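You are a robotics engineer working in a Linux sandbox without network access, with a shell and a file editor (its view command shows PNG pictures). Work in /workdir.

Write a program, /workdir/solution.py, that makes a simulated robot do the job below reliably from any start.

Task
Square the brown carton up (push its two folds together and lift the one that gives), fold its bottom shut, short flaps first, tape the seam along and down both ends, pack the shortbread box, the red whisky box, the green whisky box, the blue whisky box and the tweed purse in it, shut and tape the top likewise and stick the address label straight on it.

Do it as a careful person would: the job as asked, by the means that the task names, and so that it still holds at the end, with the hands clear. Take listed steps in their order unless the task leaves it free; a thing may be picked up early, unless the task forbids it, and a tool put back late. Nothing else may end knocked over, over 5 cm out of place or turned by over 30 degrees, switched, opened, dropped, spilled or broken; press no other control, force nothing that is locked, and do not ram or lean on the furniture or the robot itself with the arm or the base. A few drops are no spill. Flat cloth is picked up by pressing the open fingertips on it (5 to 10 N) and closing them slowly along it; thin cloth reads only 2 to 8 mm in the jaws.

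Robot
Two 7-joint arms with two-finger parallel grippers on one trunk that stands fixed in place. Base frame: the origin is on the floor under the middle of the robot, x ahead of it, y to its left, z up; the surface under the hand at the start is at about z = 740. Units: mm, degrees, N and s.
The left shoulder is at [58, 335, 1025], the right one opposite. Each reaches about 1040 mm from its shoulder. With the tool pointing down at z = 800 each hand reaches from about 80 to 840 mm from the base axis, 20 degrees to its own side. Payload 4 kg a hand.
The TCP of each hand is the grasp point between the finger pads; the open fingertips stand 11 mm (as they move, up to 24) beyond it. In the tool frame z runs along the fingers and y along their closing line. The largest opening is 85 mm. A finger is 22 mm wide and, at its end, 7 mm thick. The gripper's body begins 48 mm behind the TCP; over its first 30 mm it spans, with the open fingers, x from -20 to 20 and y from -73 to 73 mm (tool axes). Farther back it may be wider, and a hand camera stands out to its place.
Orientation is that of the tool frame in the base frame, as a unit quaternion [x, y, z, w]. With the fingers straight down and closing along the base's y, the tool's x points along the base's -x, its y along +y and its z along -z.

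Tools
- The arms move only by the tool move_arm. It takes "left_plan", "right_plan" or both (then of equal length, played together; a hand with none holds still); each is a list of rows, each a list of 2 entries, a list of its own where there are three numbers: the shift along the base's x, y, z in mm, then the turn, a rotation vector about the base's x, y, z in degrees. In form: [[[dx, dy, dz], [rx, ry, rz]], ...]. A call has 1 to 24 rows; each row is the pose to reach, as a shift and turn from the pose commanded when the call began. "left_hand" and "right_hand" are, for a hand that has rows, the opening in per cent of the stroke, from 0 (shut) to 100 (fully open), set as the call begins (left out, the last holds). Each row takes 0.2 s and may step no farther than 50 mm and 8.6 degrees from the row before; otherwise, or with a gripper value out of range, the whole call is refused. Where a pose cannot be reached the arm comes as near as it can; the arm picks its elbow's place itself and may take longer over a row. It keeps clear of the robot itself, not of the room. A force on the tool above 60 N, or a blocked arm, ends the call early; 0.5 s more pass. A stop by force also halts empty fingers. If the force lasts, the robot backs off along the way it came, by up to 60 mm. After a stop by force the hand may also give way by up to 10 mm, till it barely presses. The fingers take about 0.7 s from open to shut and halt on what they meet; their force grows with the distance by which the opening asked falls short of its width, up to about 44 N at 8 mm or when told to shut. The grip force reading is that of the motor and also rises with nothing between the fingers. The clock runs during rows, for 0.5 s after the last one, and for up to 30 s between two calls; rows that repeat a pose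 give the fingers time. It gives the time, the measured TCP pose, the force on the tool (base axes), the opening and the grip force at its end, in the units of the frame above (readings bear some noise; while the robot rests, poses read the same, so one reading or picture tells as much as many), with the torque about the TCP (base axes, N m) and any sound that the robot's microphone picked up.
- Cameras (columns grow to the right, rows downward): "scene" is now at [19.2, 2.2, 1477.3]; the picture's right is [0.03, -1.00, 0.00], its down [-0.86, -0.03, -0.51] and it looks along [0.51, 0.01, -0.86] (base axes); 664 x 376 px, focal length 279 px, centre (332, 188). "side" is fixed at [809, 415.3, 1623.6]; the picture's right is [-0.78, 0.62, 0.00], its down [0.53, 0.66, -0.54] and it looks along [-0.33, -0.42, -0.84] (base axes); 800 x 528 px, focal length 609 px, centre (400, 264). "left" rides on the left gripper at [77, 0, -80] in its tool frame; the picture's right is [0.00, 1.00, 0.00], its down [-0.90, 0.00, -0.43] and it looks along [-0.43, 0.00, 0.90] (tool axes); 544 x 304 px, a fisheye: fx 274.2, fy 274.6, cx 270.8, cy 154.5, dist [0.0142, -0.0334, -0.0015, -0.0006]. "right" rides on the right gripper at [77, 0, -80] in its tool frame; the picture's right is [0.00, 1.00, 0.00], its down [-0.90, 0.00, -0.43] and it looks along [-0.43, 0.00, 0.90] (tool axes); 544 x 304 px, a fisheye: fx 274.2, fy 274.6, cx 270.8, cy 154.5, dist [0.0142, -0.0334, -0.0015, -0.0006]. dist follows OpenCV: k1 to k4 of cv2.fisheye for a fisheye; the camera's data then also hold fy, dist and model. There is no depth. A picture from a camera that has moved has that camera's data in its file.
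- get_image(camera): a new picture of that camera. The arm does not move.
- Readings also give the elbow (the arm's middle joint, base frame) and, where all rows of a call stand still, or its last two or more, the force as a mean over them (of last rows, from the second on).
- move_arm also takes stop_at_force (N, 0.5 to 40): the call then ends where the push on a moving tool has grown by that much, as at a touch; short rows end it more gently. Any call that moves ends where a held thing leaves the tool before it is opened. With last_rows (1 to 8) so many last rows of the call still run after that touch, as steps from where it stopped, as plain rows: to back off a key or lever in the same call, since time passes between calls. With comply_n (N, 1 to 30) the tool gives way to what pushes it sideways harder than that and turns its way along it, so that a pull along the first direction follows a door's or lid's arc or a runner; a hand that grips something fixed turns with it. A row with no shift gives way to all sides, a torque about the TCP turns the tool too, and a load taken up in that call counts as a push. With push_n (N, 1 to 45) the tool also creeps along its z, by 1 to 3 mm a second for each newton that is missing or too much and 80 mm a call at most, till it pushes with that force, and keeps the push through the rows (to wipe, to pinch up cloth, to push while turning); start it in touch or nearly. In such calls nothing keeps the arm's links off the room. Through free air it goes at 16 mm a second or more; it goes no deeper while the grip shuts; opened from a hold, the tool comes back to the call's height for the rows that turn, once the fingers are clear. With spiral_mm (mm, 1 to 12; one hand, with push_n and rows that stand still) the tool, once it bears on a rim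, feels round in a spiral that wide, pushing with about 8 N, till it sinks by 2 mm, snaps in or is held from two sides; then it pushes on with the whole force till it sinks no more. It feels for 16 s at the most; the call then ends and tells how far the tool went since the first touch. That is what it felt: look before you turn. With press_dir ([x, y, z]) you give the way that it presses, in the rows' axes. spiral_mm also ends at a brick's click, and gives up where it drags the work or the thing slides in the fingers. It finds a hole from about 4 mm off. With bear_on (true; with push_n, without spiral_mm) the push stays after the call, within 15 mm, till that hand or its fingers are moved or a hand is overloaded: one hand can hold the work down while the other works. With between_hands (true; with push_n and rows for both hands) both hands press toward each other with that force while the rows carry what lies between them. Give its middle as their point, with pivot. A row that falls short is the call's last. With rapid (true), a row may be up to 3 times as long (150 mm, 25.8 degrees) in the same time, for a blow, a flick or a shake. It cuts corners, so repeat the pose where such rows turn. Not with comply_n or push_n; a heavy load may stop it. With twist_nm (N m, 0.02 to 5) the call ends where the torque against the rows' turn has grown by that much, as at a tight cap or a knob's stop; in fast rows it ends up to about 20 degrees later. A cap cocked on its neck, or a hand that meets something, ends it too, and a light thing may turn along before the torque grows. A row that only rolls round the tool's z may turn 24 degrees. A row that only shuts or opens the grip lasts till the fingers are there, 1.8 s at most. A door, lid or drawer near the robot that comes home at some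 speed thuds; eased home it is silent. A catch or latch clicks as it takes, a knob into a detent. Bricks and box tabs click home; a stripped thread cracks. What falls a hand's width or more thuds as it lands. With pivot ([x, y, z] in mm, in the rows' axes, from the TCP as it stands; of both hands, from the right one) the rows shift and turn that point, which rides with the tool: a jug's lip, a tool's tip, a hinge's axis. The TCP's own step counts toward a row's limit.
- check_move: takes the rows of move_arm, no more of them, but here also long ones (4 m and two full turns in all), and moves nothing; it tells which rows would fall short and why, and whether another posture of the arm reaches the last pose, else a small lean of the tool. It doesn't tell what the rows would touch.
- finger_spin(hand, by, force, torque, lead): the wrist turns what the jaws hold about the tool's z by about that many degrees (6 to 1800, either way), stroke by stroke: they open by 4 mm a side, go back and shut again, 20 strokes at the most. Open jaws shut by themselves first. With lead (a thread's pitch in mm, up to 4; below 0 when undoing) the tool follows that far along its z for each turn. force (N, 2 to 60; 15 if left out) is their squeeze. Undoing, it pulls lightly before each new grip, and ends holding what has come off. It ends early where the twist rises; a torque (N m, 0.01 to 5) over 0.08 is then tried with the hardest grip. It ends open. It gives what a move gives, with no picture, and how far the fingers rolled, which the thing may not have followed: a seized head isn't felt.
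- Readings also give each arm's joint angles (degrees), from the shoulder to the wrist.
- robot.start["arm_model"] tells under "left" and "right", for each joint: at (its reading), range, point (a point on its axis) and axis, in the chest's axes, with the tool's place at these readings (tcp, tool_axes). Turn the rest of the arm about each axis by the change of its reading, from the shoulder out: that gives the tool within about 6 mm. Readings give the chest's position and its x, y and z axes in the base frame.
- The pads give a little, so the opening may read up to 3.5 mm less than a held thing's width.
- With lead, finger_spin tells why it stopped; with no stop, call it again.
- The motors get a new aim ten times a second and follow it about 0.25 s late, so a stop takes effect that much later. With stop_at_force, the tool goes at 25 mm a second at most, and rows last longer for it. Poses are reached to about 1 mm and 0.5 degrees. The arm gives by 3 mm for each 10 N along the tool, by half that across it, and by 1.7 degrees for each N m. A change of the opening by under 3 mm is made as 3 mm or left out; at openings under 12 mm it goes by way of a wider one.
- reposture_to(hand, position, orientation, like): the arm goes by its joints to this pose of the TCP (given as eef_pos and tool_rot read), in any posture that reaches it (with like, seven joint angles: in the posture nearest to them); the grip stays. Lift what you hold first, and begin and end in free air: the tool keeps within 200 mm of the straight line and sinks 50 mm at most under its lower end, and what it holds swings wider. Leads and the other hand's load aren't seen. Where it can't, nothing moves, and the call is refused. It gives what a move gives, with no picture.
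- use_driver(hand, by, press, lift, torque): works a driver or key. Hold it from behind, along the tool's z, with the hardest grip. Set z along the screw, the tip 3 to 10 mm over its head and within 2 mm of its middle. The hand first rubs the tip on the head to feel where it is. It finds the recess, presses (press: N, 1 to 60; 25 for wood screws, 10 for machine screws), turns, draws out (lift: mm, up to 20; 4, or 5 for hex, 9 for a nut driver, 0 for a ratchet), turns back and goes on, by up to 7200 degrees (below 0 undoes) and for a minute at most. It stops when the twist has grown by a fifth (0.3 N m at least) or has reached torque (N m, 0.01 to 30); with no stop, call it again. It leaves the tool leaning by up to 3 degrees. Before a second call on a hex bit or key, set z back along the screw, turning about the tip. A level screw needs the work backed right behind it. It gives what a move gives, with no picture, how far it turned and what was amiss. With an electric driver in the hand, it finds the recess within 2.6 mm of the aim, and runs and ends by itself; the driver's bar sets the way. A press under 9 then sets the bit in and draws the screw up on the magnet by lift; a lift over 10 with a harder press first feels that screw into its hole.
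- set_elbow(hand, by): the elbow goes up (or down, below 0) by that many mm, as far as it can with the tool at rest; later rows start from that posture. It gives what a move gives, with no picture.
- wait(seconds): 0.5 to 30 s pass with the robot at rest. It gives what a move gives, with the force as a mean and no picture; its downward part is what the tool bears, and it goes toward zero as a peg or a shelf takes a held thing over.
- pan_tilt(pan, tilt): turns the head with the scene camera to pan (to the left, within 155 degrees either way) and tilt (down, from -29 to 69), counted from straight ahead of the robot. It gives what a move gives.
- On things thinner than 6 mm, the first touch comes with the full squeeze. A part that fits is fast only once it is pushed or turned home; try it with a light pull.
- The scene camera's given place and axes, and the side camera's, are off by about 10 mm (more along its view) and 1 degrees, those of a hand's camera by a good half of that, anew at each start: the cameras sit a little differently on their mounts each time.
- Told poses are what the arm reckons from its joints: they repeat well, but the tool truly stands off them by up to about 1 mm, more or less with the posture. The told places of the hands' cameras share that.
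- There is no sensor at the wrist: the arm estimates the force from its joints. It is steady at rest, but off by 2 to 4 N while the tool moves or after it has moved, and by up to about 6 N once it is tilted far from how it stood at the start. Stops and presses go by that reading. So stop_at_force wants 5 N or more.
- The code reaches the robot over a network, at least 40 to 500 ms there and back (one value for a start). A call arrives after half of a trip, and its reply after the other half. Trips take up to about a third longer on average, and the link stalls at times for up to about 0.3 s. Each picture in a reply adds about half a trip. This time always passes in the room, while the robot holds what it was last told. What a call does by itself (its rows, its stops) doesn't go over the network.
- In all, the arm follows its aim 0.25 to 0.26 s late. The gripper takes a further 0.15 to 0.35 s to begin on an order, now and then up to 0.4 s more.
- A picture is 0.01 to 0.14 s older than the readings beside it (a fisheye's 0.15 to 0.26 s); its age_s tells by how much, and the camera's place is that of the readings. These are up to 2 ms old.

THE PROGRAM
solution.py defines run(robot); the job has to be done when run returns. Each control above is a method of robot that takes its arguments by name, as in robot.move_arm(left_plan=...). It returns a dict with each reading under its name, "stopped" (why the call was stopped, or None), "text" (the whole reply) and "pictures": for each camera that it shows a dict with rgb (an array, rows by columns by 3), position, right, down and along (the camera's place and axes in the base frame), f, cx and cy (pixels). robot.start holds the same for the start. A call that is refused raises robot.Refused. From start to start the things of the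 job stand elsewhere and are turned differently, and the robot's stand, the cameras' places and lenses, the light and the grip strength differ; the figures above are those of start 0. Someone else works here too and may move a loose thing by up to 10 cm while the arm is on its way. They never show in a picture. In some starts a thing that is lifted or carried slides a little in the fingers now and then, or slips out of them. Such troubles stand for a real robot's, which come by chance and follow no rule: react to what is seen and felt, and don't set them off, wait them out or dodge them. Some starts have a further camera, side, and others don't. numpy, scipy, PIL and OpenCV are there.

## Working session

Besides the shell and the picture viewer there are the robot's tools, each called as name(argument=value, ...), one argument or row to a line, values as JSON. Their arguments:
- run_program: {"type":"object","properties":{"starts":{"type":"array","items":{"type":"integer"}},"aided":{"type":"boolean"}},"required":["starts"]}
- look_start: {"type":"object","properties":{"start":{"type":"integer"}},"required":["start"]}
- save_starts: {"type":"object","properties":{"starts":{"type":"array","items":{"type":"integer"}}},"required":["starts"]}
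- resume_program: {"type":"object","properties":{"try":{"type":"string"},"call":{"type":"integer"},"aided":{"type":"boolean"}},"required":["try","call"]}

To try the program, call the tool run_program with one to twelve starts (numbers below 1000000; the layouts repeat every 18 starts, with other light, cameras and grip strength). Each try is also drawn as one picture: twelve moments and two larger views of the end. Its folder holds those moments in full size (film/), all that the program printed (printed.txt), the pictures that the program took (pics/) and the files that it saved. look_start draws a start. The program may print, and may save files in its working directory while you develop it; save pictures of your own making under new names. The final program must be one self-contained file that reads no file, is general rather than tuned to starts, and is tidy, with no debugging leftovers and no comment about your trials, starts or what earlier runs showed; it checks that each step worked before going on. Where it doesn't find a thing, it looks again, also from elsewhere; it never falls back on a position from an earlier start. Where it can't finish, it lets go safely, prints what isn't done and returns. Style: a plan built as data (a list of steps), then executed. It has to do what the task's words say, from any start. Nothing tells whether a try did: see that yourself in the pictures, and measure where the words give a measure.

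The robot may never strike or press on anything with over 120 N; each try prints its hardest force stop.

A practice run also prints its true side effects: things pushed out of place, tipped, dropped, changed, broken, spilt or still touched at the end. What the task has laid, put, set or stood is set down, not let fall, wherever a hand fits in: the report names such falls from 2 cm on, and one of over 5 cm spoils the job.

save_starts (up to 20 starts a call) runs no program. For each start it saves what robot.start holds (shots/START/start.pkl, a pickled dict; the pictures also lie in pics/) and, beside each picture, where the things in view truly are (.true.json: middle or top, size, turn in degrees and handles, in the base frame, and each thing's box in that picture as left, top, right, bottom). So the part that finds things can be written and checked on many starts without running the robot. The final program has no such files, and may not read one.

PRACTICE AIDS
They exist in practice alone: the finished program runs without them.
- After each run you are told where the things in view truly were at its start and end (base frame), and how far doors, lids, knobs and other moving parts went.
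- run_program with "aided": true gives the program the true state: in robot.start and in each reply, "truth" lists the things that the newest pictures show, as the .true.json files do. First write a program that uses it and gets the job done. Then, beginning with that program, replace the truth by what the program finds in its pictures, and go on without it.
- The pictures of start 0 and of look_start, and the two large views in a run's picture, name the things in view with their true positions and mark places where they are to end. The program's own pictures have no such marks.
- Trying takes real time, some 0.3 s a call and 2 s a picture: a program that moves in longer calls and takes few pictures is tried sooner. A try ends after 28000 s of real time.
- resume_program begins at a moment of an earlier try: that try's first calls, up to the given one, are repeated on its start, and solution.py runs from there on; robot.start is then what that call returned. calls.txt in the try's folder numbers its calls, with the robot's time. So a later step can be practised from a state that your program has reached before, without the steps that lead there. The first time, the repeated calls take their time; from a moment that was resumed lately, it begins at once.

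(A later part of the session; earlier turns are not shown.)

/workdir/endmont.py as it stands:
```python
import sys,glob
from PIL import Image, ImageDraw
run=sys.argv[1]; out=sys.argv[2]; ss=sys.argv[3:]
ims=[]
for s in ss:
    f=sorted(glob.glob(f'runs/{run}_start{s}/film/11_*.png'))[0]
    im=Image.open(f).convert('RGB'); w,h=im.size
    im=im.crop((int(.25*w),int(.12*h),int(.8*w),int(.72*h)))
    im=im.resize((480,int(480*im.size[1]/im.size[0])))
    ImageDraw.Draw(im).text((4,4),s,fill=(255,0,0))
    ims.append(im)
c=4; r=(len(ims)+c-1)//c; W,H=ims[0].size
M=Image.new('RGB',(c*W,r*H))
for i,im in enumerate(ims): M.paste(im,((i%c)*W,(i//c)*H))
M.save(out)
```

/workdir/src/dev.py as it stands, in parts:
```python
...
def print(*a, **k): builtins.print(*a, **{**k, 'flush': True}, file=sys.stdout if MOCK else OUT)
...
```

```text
truly, at the start (base frame, mm): brown carton middle [507.0, 77.0, 742.0], turned -111.0 degrees; shortbread box middle [706.0, -25.0, 758.0], turned -172.0 degrees; brown carton inside top [465.0, 93.0, 818.0], turned -111.0 degrees; whisky box middle [372.0, 222.0, 758.0], turned 84.0 degrees; whisky box middle [474.0, 318.0, 758.0], turned -120.0 degrees; whisky box middle [642.0, 304.0, 758.0], turned -123.0 degrees; tweed purse middle [772.0, 371.0, 752.0], turned 23.0 degrees; address label middle [796.0, -270.0, 815.0], turned -91.0 degrees; brown carton back bottom flap middle [370.0, -31.0, 751.0], turned to 0.0 degrees (shut 90.0, open 0.0); brown carton right bottom flap middle [362.0, -65.0, 744.0], turned to -0.0 degrees (shut 90.0, open 0.0); brown carton back wall middle [453.0, -63.0, 751.0], turned to 178.0 degrees (shut 90.0, open 0.0); brown carton right wall middle [441.0, -96.0, 744.0], turned to 2.0 degrees (shut 90.0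, open 0.0); white connector middle [479.0, 462.0, 748.0], turned 174.0 degrees; red connector middle [529.0, 457.0, 748.0], turned 174.0 degrees; yellow connector middle [431.0, 467.0, 748.0], turned 174.0 degrees; blue connector middle [578.0, 452.0, 748.0], turned 174.0 degrees
truly, at the end (base frame, mm): shortbread box middle [465.0, 301.0, 765.0], turned -137.0 degrees; brown carton inside top [519.0, 244.0, 748.0], turned -46.0 degrees; whisky box middle [508.0, 255.0, 761.0], turned 44.0 degrees; whisky box middle [546.0, 215.0, 765.0], turned -136.0 degrees; whisky box middle [494.0, 267.0, 799.0], turned -137.0 degrees; tweed purse middle [539.0, 219.0, 795.0], turned 48.0 degrees; address label middle [494.0, 219.0, 845.0], turned 44.0 degrees; brown carton left top flap middle [468.0, 297.0, 839.0], turned to 89.8 degrees (shut 90.0, open 0.0); brown carton left wall middle [441.0, 324.0, 792.0], turned to 89.3 degrees (shut 90.0, open 0.0); oak stave middle [502.0, -411.0, 815.0], turned -6.0 degrees; oak stave middle [498.0, -448.0, 815.0], turned -6.0 degrees; oak stave middle [506.0, -374.0, 815.0], turned -6.0 degrees; oak stave middle [495.0, -484.0, 815.0], turned -6.0 degrees; oak stave middle [491.0, -521.0, 815.0], turned -6.0 degrees; small hoop middle [386.0, -397.0, 747.0], turned 84.0 degrees; brown carton back top flap middle [493.0, 216.0, 843.0], turned to 90.1 degrees (shut 90.0, open 0.0)
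truly, parts that move: brown carton back bottom flap turns from 90 (shut) to 0 (open) degrees: 0 at the start, 0 to 90.4 on the way, 90 at the end; brown carton right bottom flap turns from 90 (shut) to 0 (open) degrees: -0 at the start, -0 to 149.5 on the way, 89.7 at the end; brown carton back wall turns from 90 (shut) to 0 (open) degrees: 178 at the start, 45 to 178 on the way, 90.7 at the end; brown carton right wall turns from 90 (shut) to 0 (open) degrees: 2 at the start, 2 to 135 on the way, 89.3 at the end; brown carton front bottom flap turns from 90 (shut) to 0 (open) degrees: 0 at the start, 0 to 90.4 on the way, 90 at the end; brown carton back top flap turns from 90 (shut) to 0 (open) degrees: 0 at the start, -61 to 90.3 on the way, 90.1 at the end; brown carton right top flap turns from 90 (shut) to 0 (open) degrees: -0 at the start, -0 to 91.2 on the way, 89.8 at the end; brown carton left bottom flap turns from 90 (shut) to 0 (open) degrees: 0 at the start, 0 to 148.3 on the way, 89.7 at the end
The parcel is packed, taped and labelled.

start 117: the program ran to its end; ended at 1288 s after 718 calls; force stops 0; side effects: none; picture: runs/086_start117/film.png
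truly, at the start (base frame, mm): brown carton middle [559.0, 115.0, 742.0], turned -94.0 degrees; shortbread box middle [816.0, 100.0, 758.0], turned -112.0 degrees; brown carton inside top [515.0, 118.0, 818.0], turned -94.0 degrees; whisky box middle [459.0, 332.0, 758.0], turned -94.0 degrees; whisky box middle [529.0, 328.0, 758.0], turned -92.0 degrees; whisky box middle [668.0, 284.0, 758.0], turned 28.0 degrees; tweed purse middle [803.0, 240.0, 752.0], turned 94.0 degrees; address label middle [786.0, -260.0, 815.0], turned -94.0 degrees; brown carton back bottom flap middle [461.0, -29.0, 751.0], turned to 0.0 degrees (shut 90.0, open 0.0); brown carton back wall middle [550.0, -34.0, 751.0], turned to 178.0 degrees (shut 90.0, open 0.0); brown carton left bottom flap middle [477.0, 156.0, 748.0], turned to 0.0 degrees (shut 90.0, open 0.0); red tape gun middle [566.0, -226.0, 769.0], turned -4.0 degrees; brown carton left wall middle [561.0, 150.0, 748.0], turned to 2.0 degrees (shut 90.0, open 0.0); brown carton front bottom flap middle [470.0, 121.0, 742.0], turned to 0.0 degrees (shut 90.0, open 0.0); brown carton back top flap middle [638.0, -40.0, 751.0], turned to 0.0 degrees (shut 90.0, open 0.0); yellow connector middle [455.0, 472.0, 748.0], turned 176.0 degrees
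truly, at the end (base frame, mm): brown carton middle [595.0, 321.0, 792.0], turned -46.0 degrees; shortbread box middle [486.0, 322.0, 765.0], turned -137.0 degrees; brown carton inside top [540.0, 268.0, 748.0], turned -46.0 degrees; whisky box middle [530.0, 275.0, 761.0], turned -136.0 degrees; whisky box middle [565.0, 238.0, 765.0], turned -136.0 degrees; whisky box middle [517.0, 291.0, 799.0], turned 43.0 degrees; tweed purse middle [555.0, 247.0, 794.0], turned 44.0 degrees; address label middle [517.0, 241.0, 845.0], turned 43.0 degrees; brown carton left top flap middle [492.0, 319.0, 839.0], turned to 89.8 degrees (shut 90.0, open 0.0); brown carton left wall middle [464.0, 346.0, 792.0], turned to 87.6 degrees (shut 90.0, open 0.0); brown carton back top flap middle [516.0, 236.0, 843.0], turned to 90.1 degrees (shut 90.0, open 0.0); brown carton front top flap middle [568.0, 294.0, 843.0], turned to 90.1 degrees (shut 90.0, open 0.0); small hoop middle [446.0, -394.0, 747.0], turned 86.0 degrees; oak stave middle [562.0, -403.0, 815.0], turned -4.0 degrees; oak stave middle [560.0, -439.0, 815.0], turned -4.0 degrees; oak stave middle [565.0, -366.0, 815.0], turned -4.0 degrees
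truly, parts that move: brown carton back bottom flap turns from 90 (shut) to 0 (open) degrees: 0 at the start, 0 to 90.4 on the way, 90 at the end; brown carton back wall turns from 90 (shut) to 0 (open) degrees: 178 at the start, 45 to 178 on the way, 92.4 at the end; brown carton left bottom flap turns from 90 (shut) to 0 (open) degrees: 0 at the start, 0 to 148.6 on the way, 89.7 at the end; brown carton left wall turns from 90 (shut) to 0 (open) degrees: 2 at the start, 2 to 96.8 on the way, 87.6 at the end; brown carton front bottom flap turns from 90 (shut) to 0 (open) degrees: 0 at the start, 0 to 90.3 on the way, 90 at the end; brown carton back top flap turns from 90 (shut) to 0 (open) degrees: 0 at the start, -53.3 to 90.3 on the way, 90.1 at the end; brown carton right bottom flap turns from 90 (shut) to 0 (open) degrees: -0 at the start, -0 to 148.8 on the way, 89.7 at the end; brown carton right wall turns from 90 (shut) to 0 (open) degrees: 2 at the start, 2 to 135 on the way, 87.6 at the end
The parcel is packed, taped and labelled.

start 118: the program ran to its end; ended at 1765 s after 820 calls; force stops 0; side effects: none; picture: runs/086_start118/film.png
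truly, at the start (base frame, mm): brown carton middle [389.0, 147.0, 742.0], turned -91.0 degrees; shortbread box middle [490.0, 382.0, 758.0], turned 77.0 degrees; brown carton inside top [344.0, 148.0, 818.0], turned -91.0 degrees; whisky box middle [327.0, 381.0, 758.0], turned -165.0 degrees; whisky box middle [626.0, 224.0, 758.0], turned 68.0 degrees; whisky box middle [419.0, 356.0, 758.0], turned -93.0 degrees; tweed purse middle [648.0, 407.0, 752.0], turned 45.0 degrees; address label middle [631.0, -218.0, 815.0], turned -91.0 degrees; brown carton back wall middle [385.0, -3.0, 751.0], turned to 178.0 degrees (shut 90.0, open 0.0); brown carton back bottom flap middle [297.0, -1.0, 751.0], turned to 0.0 degrees (shut 90.0, open 0.0); brown carton back top flap middle [474.0, -5.0, 751.0], turned to 0.0 degrees (shut 90.0, open 0.0); blue connector middle [417.0, 496.0, 748.0], turned 179.0 degrees; red connector middle [367.0, 497.0, 748.0], turned 179.0 degrees; brown carton front bottom flap middle [300.0, 149.0, 742.0], turned to 0.0 degrees (shut 90.0, open 0.0); brown carton left wall middle [389.0, 182.0, 748.0], turned to 2.0 degrees (shut 90.0, open 0.0); red tape gun middle [410.0, -193.0, 769.0], turned -1.0 degrees
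truly, at the end (base frame, mm): brown carton middle [508.0, 336.0, 792.0], turned -46.0 degrees; shortbread box middle [398.0, 338.0, 765.0], turned 45.0 degrees; brown carton inside top [453.0, 283.0, 748.0], turned -46.0 degrees; whisky box middle [443.0, 292.0, 761.0], turned 44.0 degrees; whisky box middle [479.0, 255.0, 765.0], turned 44.0 degrees; whisky box middle [431.0, 307.0, 799.0], turned -135.0 degrees; tweed purse middle [472.0, 267.0, 794.0], turned 43.0 degrees; address label middle [430.0, 258.0, 845.0], turned 44.0 degrees; brown carton left top flap middle [405.0, 335.0, 839.0], turned to 89.8 degrees (shut 90.0, open 0.0); oak stave middle [413.0, -407.0, 815.0], turned -1.0 degrees; oak stave middle [414.0, -370.0, 815.0], turned -1.0 degrees; oak stave middle [412.0, -444.0, 815.0], turned -1.0 degrees; oak stave middle [415.0, -333.0, 815.0], turned -1.0 degrees; oak stave middle [412.0, -481.0, 815.0], turned -1.0 degrees; brown carton left wall middle [377.0, 362.0, 792.0], turned to 87.6 degrees (shut 90.0, open 0.0); brown carton front top flap middle [480.0, 310.0, 843.0], turned to 90.1 degrees (shut 90.0, open 0.0)
truly, parts that move: brown carton back wall turns from 90 (shut) to 0 (open) degrees: 178 at the start, 45.3 to 178 on the way, 92.4 at the end; brown carton back bottom flap turns from 90 (shut) to 0 (open) degrees: 0 at the start, 0 to 90.3 on the way, 90 at the end; brown carton back top flap turns from 90 (shut) to 0 (open) degrees: 0 at the start, -50 to 90.3 on the way, 90.1 at the end; brown carton front bottom flap turns from 90 (shut) to 0 (open) degrees: 0 at the start, -0.4 to 90.3 on the way, 90 at the end; brown carton left wall turns from 90 (shut) to 0 (open) degrees: 2 at the start, 2 to 97.7 on the way, 87.6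 at the end; brown carton front top flap turns from 90 (shut) to 0 (open) degrees: 0 at the start, -63.4 to 90.3 on the way, 90.1 at the end; brown carton left bottom flap turns from 90 (shut) to 0 (open) degrees: 0 at the start, 0 to 149.2 on the way, 89.7 at the end; brown carton left top flap turns from 90 (shut) to 0 (open) degrees: 0 at the start, 0 to 90 on the way, 89.8 at the end
put the gun away: stopped in row 17 (right hand): the held thing left the tool; the commanded pose is now the measured one
pack the tweed purse: the tweed purse does not go down
pack the tweed purse: the tweed purse does not go down
pack the tweed purse: the tweed purse does not go down
The parcel is packed, taped and labelled.
```

```bash
cd /workdir; python endmont.py 086 v/end086.png 109 105 106 107 110 111 112 114 115 116 117 118; awk '{printf "%s:%s:%s ", $1,int($2),substr($4,1,3)}' runs/086_start118/calls.txt | tr ' ' '\n' | sed -n 500,600p | tr '\n' ' '
```

```text
500:1147:mov 501:1149:rep 502:1152:rep 503:1153:get 504:1153:get 505:1154:get 506:1156:mov 507:1158:mov 508:1161:mov 509:1161:get 510:1162:get 511:1163:get 512:1166:mov 513:1167:get 514:1167:get 515:1168:get 516:1171:mov 517:1174:mov 518:1175:mov 519:1178:mov 520:1178:get 521:1179:get 522:1179:get 523:1180:get 524:1181:get 525:1181:get 526:1182:get 527:1183:get 528:1183:get 529:1186:mov 530:1188:rep 531:1194:rep 532:1194:get 533:1195:get 534:1195:get 535:1198:mov 536:1200:mov 537:1203:mov 538:1203:get 539:1204:get 540:1204:get 541:1208:mov 542:1209:get 543:1209:get 544:1210:get 545:1212:mov 546:1214:mov 547:1218:mov 548:1219:mov 549:1219:get 550:1220:get 551:1220:get 552:1222:rep 553:1223:get 554:1223:get 555:1224:get 556:1226:mov 557:1228:mov 558:1232:mov 559:1233:mov 560:1233:get 561:1234:get 562:1234:get 563:1236:rep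 564:1236:get 565:1237:get 566:1238:get 567:1240:mov 568:1242:mov 569:1245:mov 570:1246:mov 571:1247:get 572:1248:get 573:1248:get 574:1250:rep 575:1250:get 576:1251:get 577:1252:get 578:1254:mov 579:1256:mov 580:1258:mov 581:1260:mov 582:1261:get 583:1261:get 584:1262:get 585:1263:get 586:1263:get 587:1264:get 588:1267:mov 589:1269:rep 590:1273:rep 591:1277:rep 592:1277:get 593:1278:get 594:1279:get 595:1283:mov 596:1286:mov 597:1291:rep 598:1293:rep 599:1296:rep 600:1300:mov 
```

View /workdir/v/end086.png

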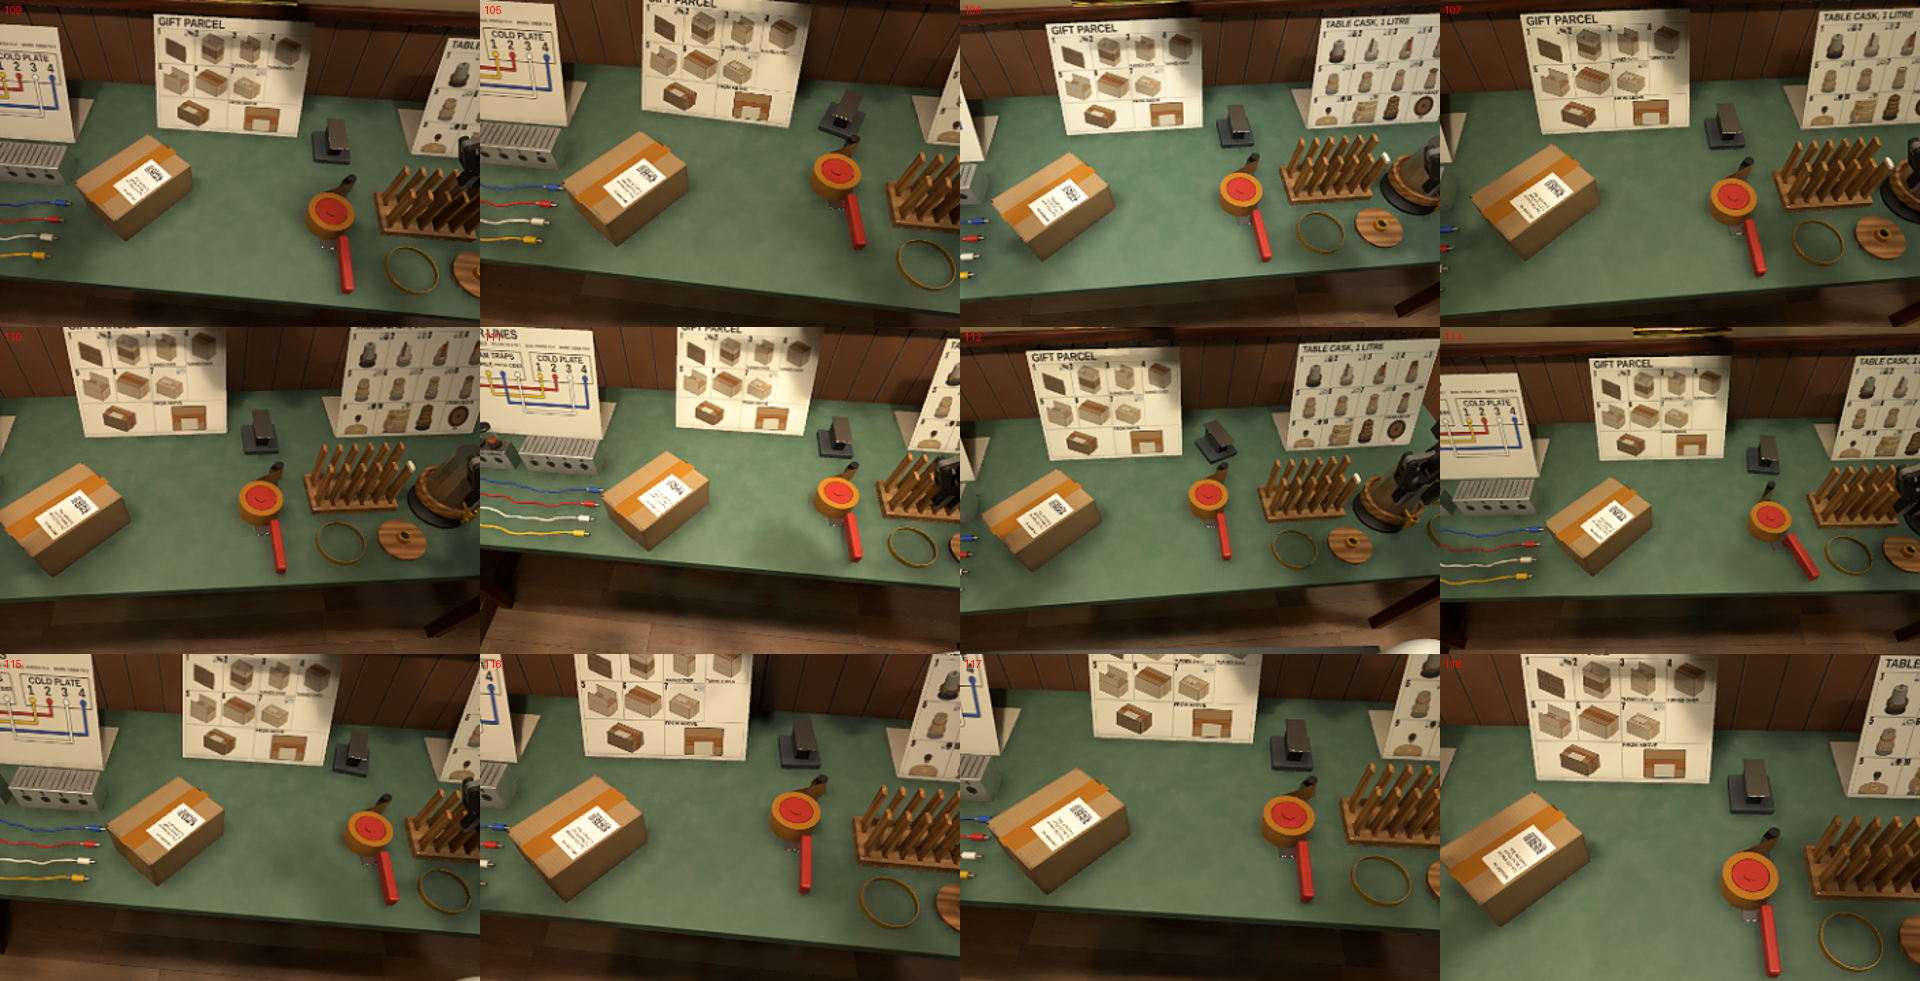

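```bash
cd /workdir; cmp solution.py final_086.py && echo same; sed -n '/^def label_grip/,/^TAPING/p' src/c_job.py; python pc.py v/a.png 3 1.0 86.118.533,539,543,554,576,583
```

```text
same
def label_grip(side, yaw, margin=7):
    """The hand's pose on the label's near left corner, with this margin to the plate that it lies on."""
    ahead = turn(Z, yaw) @ vec(cos(6), 0, -sin(6))
    return tip_pose(vec(-32 - margin + 11 * sin(yaw), 15, -1), axes(ahead, side * np.cross(Z, ahead)))


def gun_blocks(gun):
    return [block(gun, (-295, 24, -29), (-160, 45, 20)), block(gun, (-60, -12, -29), (12, 50, 29)),
            block(gun, (-158, 35, -29), (-50, 85, 29)), block(gun, (-135, 8, -29), (-75, 112, 29))]


def gun_balls(grip):
    balls = vec((0, 4, 0, 30), (-50, 30, 0, 36), (-104, 60, 0, 58), (-235, 34, 0, 18), (-283, 34, 0, 18))
    return np.c_[at(inv(grip), balls[:, :3]), balls[:, 3]]


def over_seam(top, along, height, pitch, aside=0):
    """The gun's pose with its roller at this place over the seam, along which it runs towards the robot."""
    return pose(at(top, (along, -aside, height)), axes(-top[:3, 1], -top[:3, 0] * cos(pitch) - Z * sin(pitch)))


def tape_way(top):
    """The roller's places, roughly: beside the carton, up its far wall, along the seam, down the near wall and away."""
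    table = TABLE - top[2, 3]
    return [(30, table + 165, 85, 135), (138, table + 135, 72, 112), (140, -38, 56), (125, 14, 56), (102, 14, 86),
            (-5, 12, 86), (-108, 12, 100), (-134, -9, 158), (-122, -46, 158), (-142, -40, 120), (-140, 40, 110)]


GUN_GRIP = pose((-184, 34.5, -1), axes(vec(-sin(20), 0, -cos(20)), -X))
PACKING = {  # counted from the middle of the top: where along the seam a thing goes down, where it ends, its floor
    "shortbread box": (-39, -39, -100.5), "red whisky box": (32, -16, -104), "green whisky box": (39, 39, -100.5),
    "blue whisky box": (-38, -38, -65), "tweed purse": (30, 30, -65)}
FOLDED = 89, 53  # the angles at which the short and the long flaps rest once they have been folded
LABEL_YAWS = (-20, -30, -45, -60, -75)  # the directions in which a hand may come to the label
TAPING = [(Job.keep_taping_room,), (Job.take_gun,), (Job.tape_ready,), (Job.hold_seam,), (Job.tape,),
```

View /workdir/v/a.png

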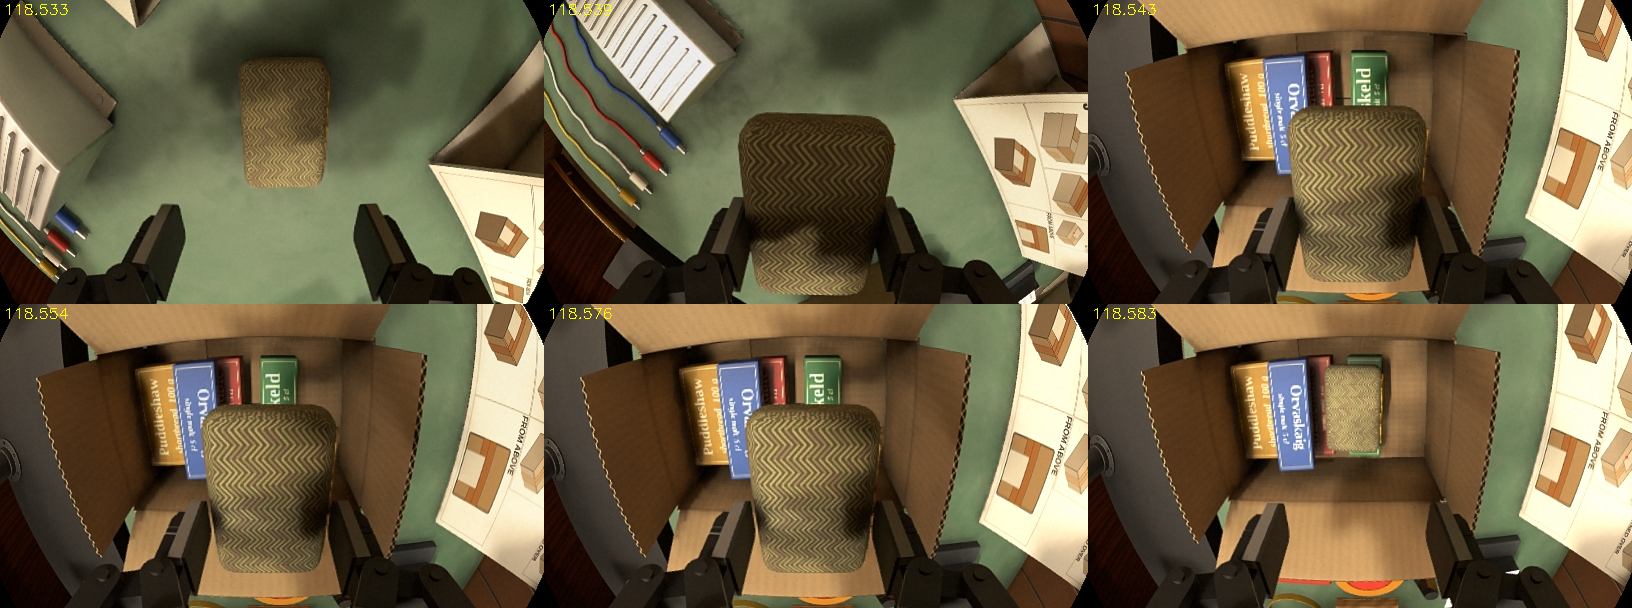

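```bash
cd /workdir; python - <<'E'
import glob,re,collections
R=collections.defaultdict(list)
for f in sorted(glob.glob('runs/06[2389]_*/log.txt')+glob.glob('runs/072*/log.txt')):
    step=None; prev=None
    for l in open(f):
        if l.startswith('=='): step=l.split()[1]
        m=re.match(r'(\d+) l(\S+) F(\S+) w(\S+) r(\S+) F(\S+)',l)
        if not m: continue
        if step and step.startswith('pack') and 'as much as was asked' in l:
            k=2 if 'left hand' in l else 5
            z=lambda m,k:int(m[k].split(',')[2])
            R[step].append(f"{z(prev,k)-z(m,k)}/{z(m,k+1)-z(prev,k+1)}")
        prev=m
for s in ('pack4','pack5'): print(s,' '.join(R[s]))
E
python pc.py v/a.png 2 2.2 crop=180,60,460,300 86.118.542,575; python pc.py v/b.png 2 1 86.118.544,577; ls runs/086_start118/film
```

```text
pack4 23/2 23/2 24/2 23/3 24/1 24/3 24/-1 25/1 24/2 24/1 24/3 24/2 23/-1 24/3 24/0 23/2 24/0 23/3 22/3 24/1 24/2 24/2 23/1 23/3 24/1 23/2 23/2 24/4 24/1 24/2 24/2 24/0 24/2 28/3 23/2 24/2 23/1 24/1 23/1 24/3
pack5 24/2 20/4 19/1 24/1 24/3 24/2 23/2 25/1 23/1 18/1 23/0 23/2 23/2 23/2 24/1 23/3 18/0 22/1 22/0 19/1 23/2 23/2 25/1 24/2 24/2 23/1 24/1 23/2 17/0 22/3 23/0 19/1 25/1 18/0 23/0 23/2 17/1 21/0 25/0 23/3
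00_0s.png
01_779s.png
02_1032s.png
03_1144s.png
04_1234s.png
05_1334s.png
06_1400s.png
07_1514s.png
08_1611s.png
09_1680s.png
10_1749s.png
11_1765s.png
```

View /workdir/v/a.png

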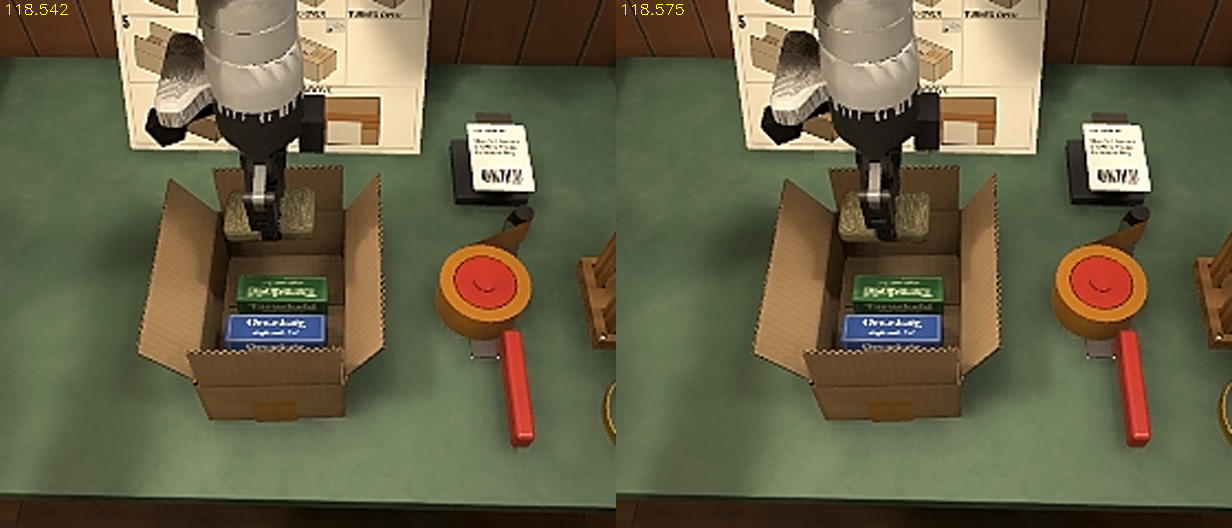

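```bash
cd /workdir && cmp solution.py final_086.py && echo same && wc -l solution.py && ls runs | tail -14 && grep -n "^def \|^class \|^    def " solution.py | head -200
```

```text
same
1950 solution.py
084_start96
085_start96
086_start105
086_start106
086_start107
086_start109
086_start110
086_start111
086_start112
086_start114
086_start115
086_start116
086_start117
086_start118
31:class Trouble(Exception):
35:class Unseen(Trouble):
39:class Moved(Trouble):
45:def vec(*v):
49:def norm(v):
53:def unit(v):
57:def sin(deg):
61:def cos(deg):
65:def wrap(deg, period=360):
69:def turn(axis, deg):
73:def axes(z, x):
80:def pose(p=(0, 0, 0), rot=np.eye(3)):
86:def flat_pose(x, y, yaw, z=TABLE):
90:def yaw_of(frame):
94:def shifted(frame, by):
98:def at(frame, points):
102:def inv(frame):
106:def difference(a, b):
112:def between(a, b, part):
118:def subdivide(paths, step, degrees):
129:def tip_reach(width):
134:def tip_pose(point, rot, width=0):
139:def viewpoint(eye, target, up):
159:def joint_turn(angle, about_y):
165:def forward(hand, q):
178:def tool_at(hand, q):
182:def postures(hand, goal, step=6):
211:def follow(hand, q, rows):
228:def joint_margin(q):
232:def arm_balls(hand, q, load=()):
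243:def block(frame, low, high):
249:def distance_to(blocks, points):
266:class Arms:
269:    def __init__(self, robot):
276:    def tool(self, hand):
279:    def joints(self, hand):
282:    def force(self, hand):
285:    def width(self, hand):
288:    def wait(self, seconds):
291:    def grip(self, **widths):
294:    def move(self, left=None, right=None, left_width=None, right_width=None, step=40, degrees=7, hold=0,
323:    def gaps(self, hand, q, links_only=False, other_arm=True):
341:    def clearance(self, *arguments, **options):
344:    def rate(self, hand, path, push=None, lane=()):
368:    def route(self, hand, goal):
406:    def reposture(self, hand, q, goal=None, splits=2):
426:    def travel(self, hand, *path, then=(), **needs):
438:    def can_follow(self, hand, path):
442:    def reach(self, hand, *path):
449:    def travel_both(self, paths):
456:    def park(self, *hands):
465:def carton_shape(place, flaps, corner=90):
480:def flat_shape(flat):
487:def disc(frame, radius, half_height):
492:def gun_shape(gun):
499:def propped(gun, rise=0, pitch=0):
510:def label_shape(label, droop=0):
520:def table_shape(room):
524:def box_shape(name, place):
529:def blocks_of(shape):
533:def edge_points(half, step):
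544:def rims(blocks):
549:def meetings(blocks, eye, points):
571:class View:
574:    def __init__(self, name, picture, balls, mount, gain):
586:    def eye(self):
589:    def project(self, points):
599:    def read(self, image, pixels):
602:    def sample(self, image, points, blocks=()):
608:    def hues(self):
611:    def likeness(self, colour):
621:    def outline(self, shape, others, step):
643:    def edges(self, points, outward, colours, reach):
669:def moved(place, by):
674:def fit(views, shape_of, spread, others, reaches=(20, 8, 3), step=12):
678:    def misses(values):
709:def search(views, shape_at, centre, span, turns, step=10, count=3):
739:class Senses(Arms):
742:    def __init__(self, robot):
757:    def view(self, camera, loaded=True):
767:    def look(self, loaded=True):
770:    def look_round(self, *pans):
777:    def look_from(self, target, *choices):
788:    def upper_flaps(self):
792:    def top(self):
796:    def carton_at(self, place, skew=0, *bends):
802:    def others(self, name):
813:    def locate(self, name, views, shape_at, guesses, spread=(), step=12):
825:    def anywhere(self, views, shape_at, rest, period=360, count=4):
829:    def find(self, name, shape_at, old, within, spread=(), rests=()):
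855:    def find_flat(self, within=None):
858:    def find_gun(self, within=None):
866:    def find_label(self, within=None):
869:    def find_thing(self, name, within=None):
872:    def find_carton(self, within=None):
877:    def find_held_gun(self):
891:    def find_held_label(self):
904:    def balance(self, views):
915:    def first_sight(self, name, views, shape_at, height, period, spread=()):
924:    def calibrate(self, views):
938:    def find_room(self, views):
951:    def views_of_flat(self):
955:    def survey(self):
982:    def check_square(self):
993:    def check_flaps(self, short, long, allowance=0.05):
1004:    def tape_shown(self, views, along, height):
1017:    def check_tape(self):
1029:    def shows_colour(self, colour, points):
1035:    def check_label(self):
1047:def touching(point, rot, towards, width=0):
1053:def raised(frame, by):
1057:class Job(Senses):
1059:    def fixed_blocks(self):
1063:    def label_blocks(self):
1067:    def loose_blocks(self):
1075:    def carton_blocks(self):
1082:    def obstacles(self):
1085:    def gaps(self, hand, q, links_only=False, other_arm=True):
1093:    def extent(self):
1097:    def awkwardness(self, paths, avoid=()):
1110:    def easiest(self, paths_of, *choices, avoid=()):
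1114:    def plainest(self, paths_of, *choices, avoid=(), limit=150):
1122:    def both(self, path_of, **options):
1125:    def squeeze(self, left, right, force):
1131:    def flat_merit(self, flat):
1141:    def slide_way(self, start, goal):
1156:    def lay_flat(self):
1180:    def square_up(self):
1231:    def resting(self, frame, lift=0):
1239:    def carry(self, spot, roll, swivel, leans, phases, rise):
1276:    def work_spot(self):
1282:    def roll_over(self, up, leans, phases, rise=0):
1293:    def place_for_tape(self, leans, rise):
1311:    def place_for_label(self):
1316:    def swivel_to(self, goal, leans, rise):
1326:    def flap_path(self, h, long, out, lean, sway, angles, lever=52):
1346:    def bend(self, long, angles, hold):
1367:    def best_flap_path(self, h, long, out, angles, aside=(0, 0, 0)):
1373:    def shut_top(self):
1411:    def taping_room(self, top):
1424:    def keep_taping_room(self):
1431:    def gun_stage(self):
1435:    def fetching_path(self, side, lean, tilt):
1456:    def pinch_gun(self, paths, way, width):
1469:    def draw_gun(self, limit):
1497:    def fetch_gun(self):
1519:    def take_gun(self):
1544:    def gun_lift(self, grip):
1554:    def return_gun(self):
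1564:    def put_gun_away(self):
1568:    def leave_label_free(self):
1577:    def put_gun_back(self):
1584:    def gun_pose(self, *place):
1587:    def roller(self):
1590:    def holding_path(self, lean, side):
1598:    def hold_seam(self):
1610:    def tape_path(self):
1613:    def tape_ready(self):
1622:    def roll(self, *places, **options):
1628:    def press_wall(self, along, height, pitch):
1643:    def tape(self):
1668:    def hold_flap(self):
1676:    def in_carton(self, name):
1679:    def packing_path(self, name, pick_side, put_side, slant):
1689:    def draw_clear(self, name):
1720:    def take_thing(self, name):
1746:    def put_thing(self, name):
1773:    def label_path(self, side, yaw):
1777:    def take_label(self):
1800:    def stick_label(self):
1840:    def back_off(self):
1853:    def let_go(self):
1867:def label_grip(side, yaw, margin=7):
1873:def gun_blocks(gun):
1878:def gun_balls(grip):
1883:def over_seam(top, along, height, pitch, aside=0):
1888:def tape_way(top):
1927:def carry_out(job, step, actions, tries=7):
1943:def run(robot):
```

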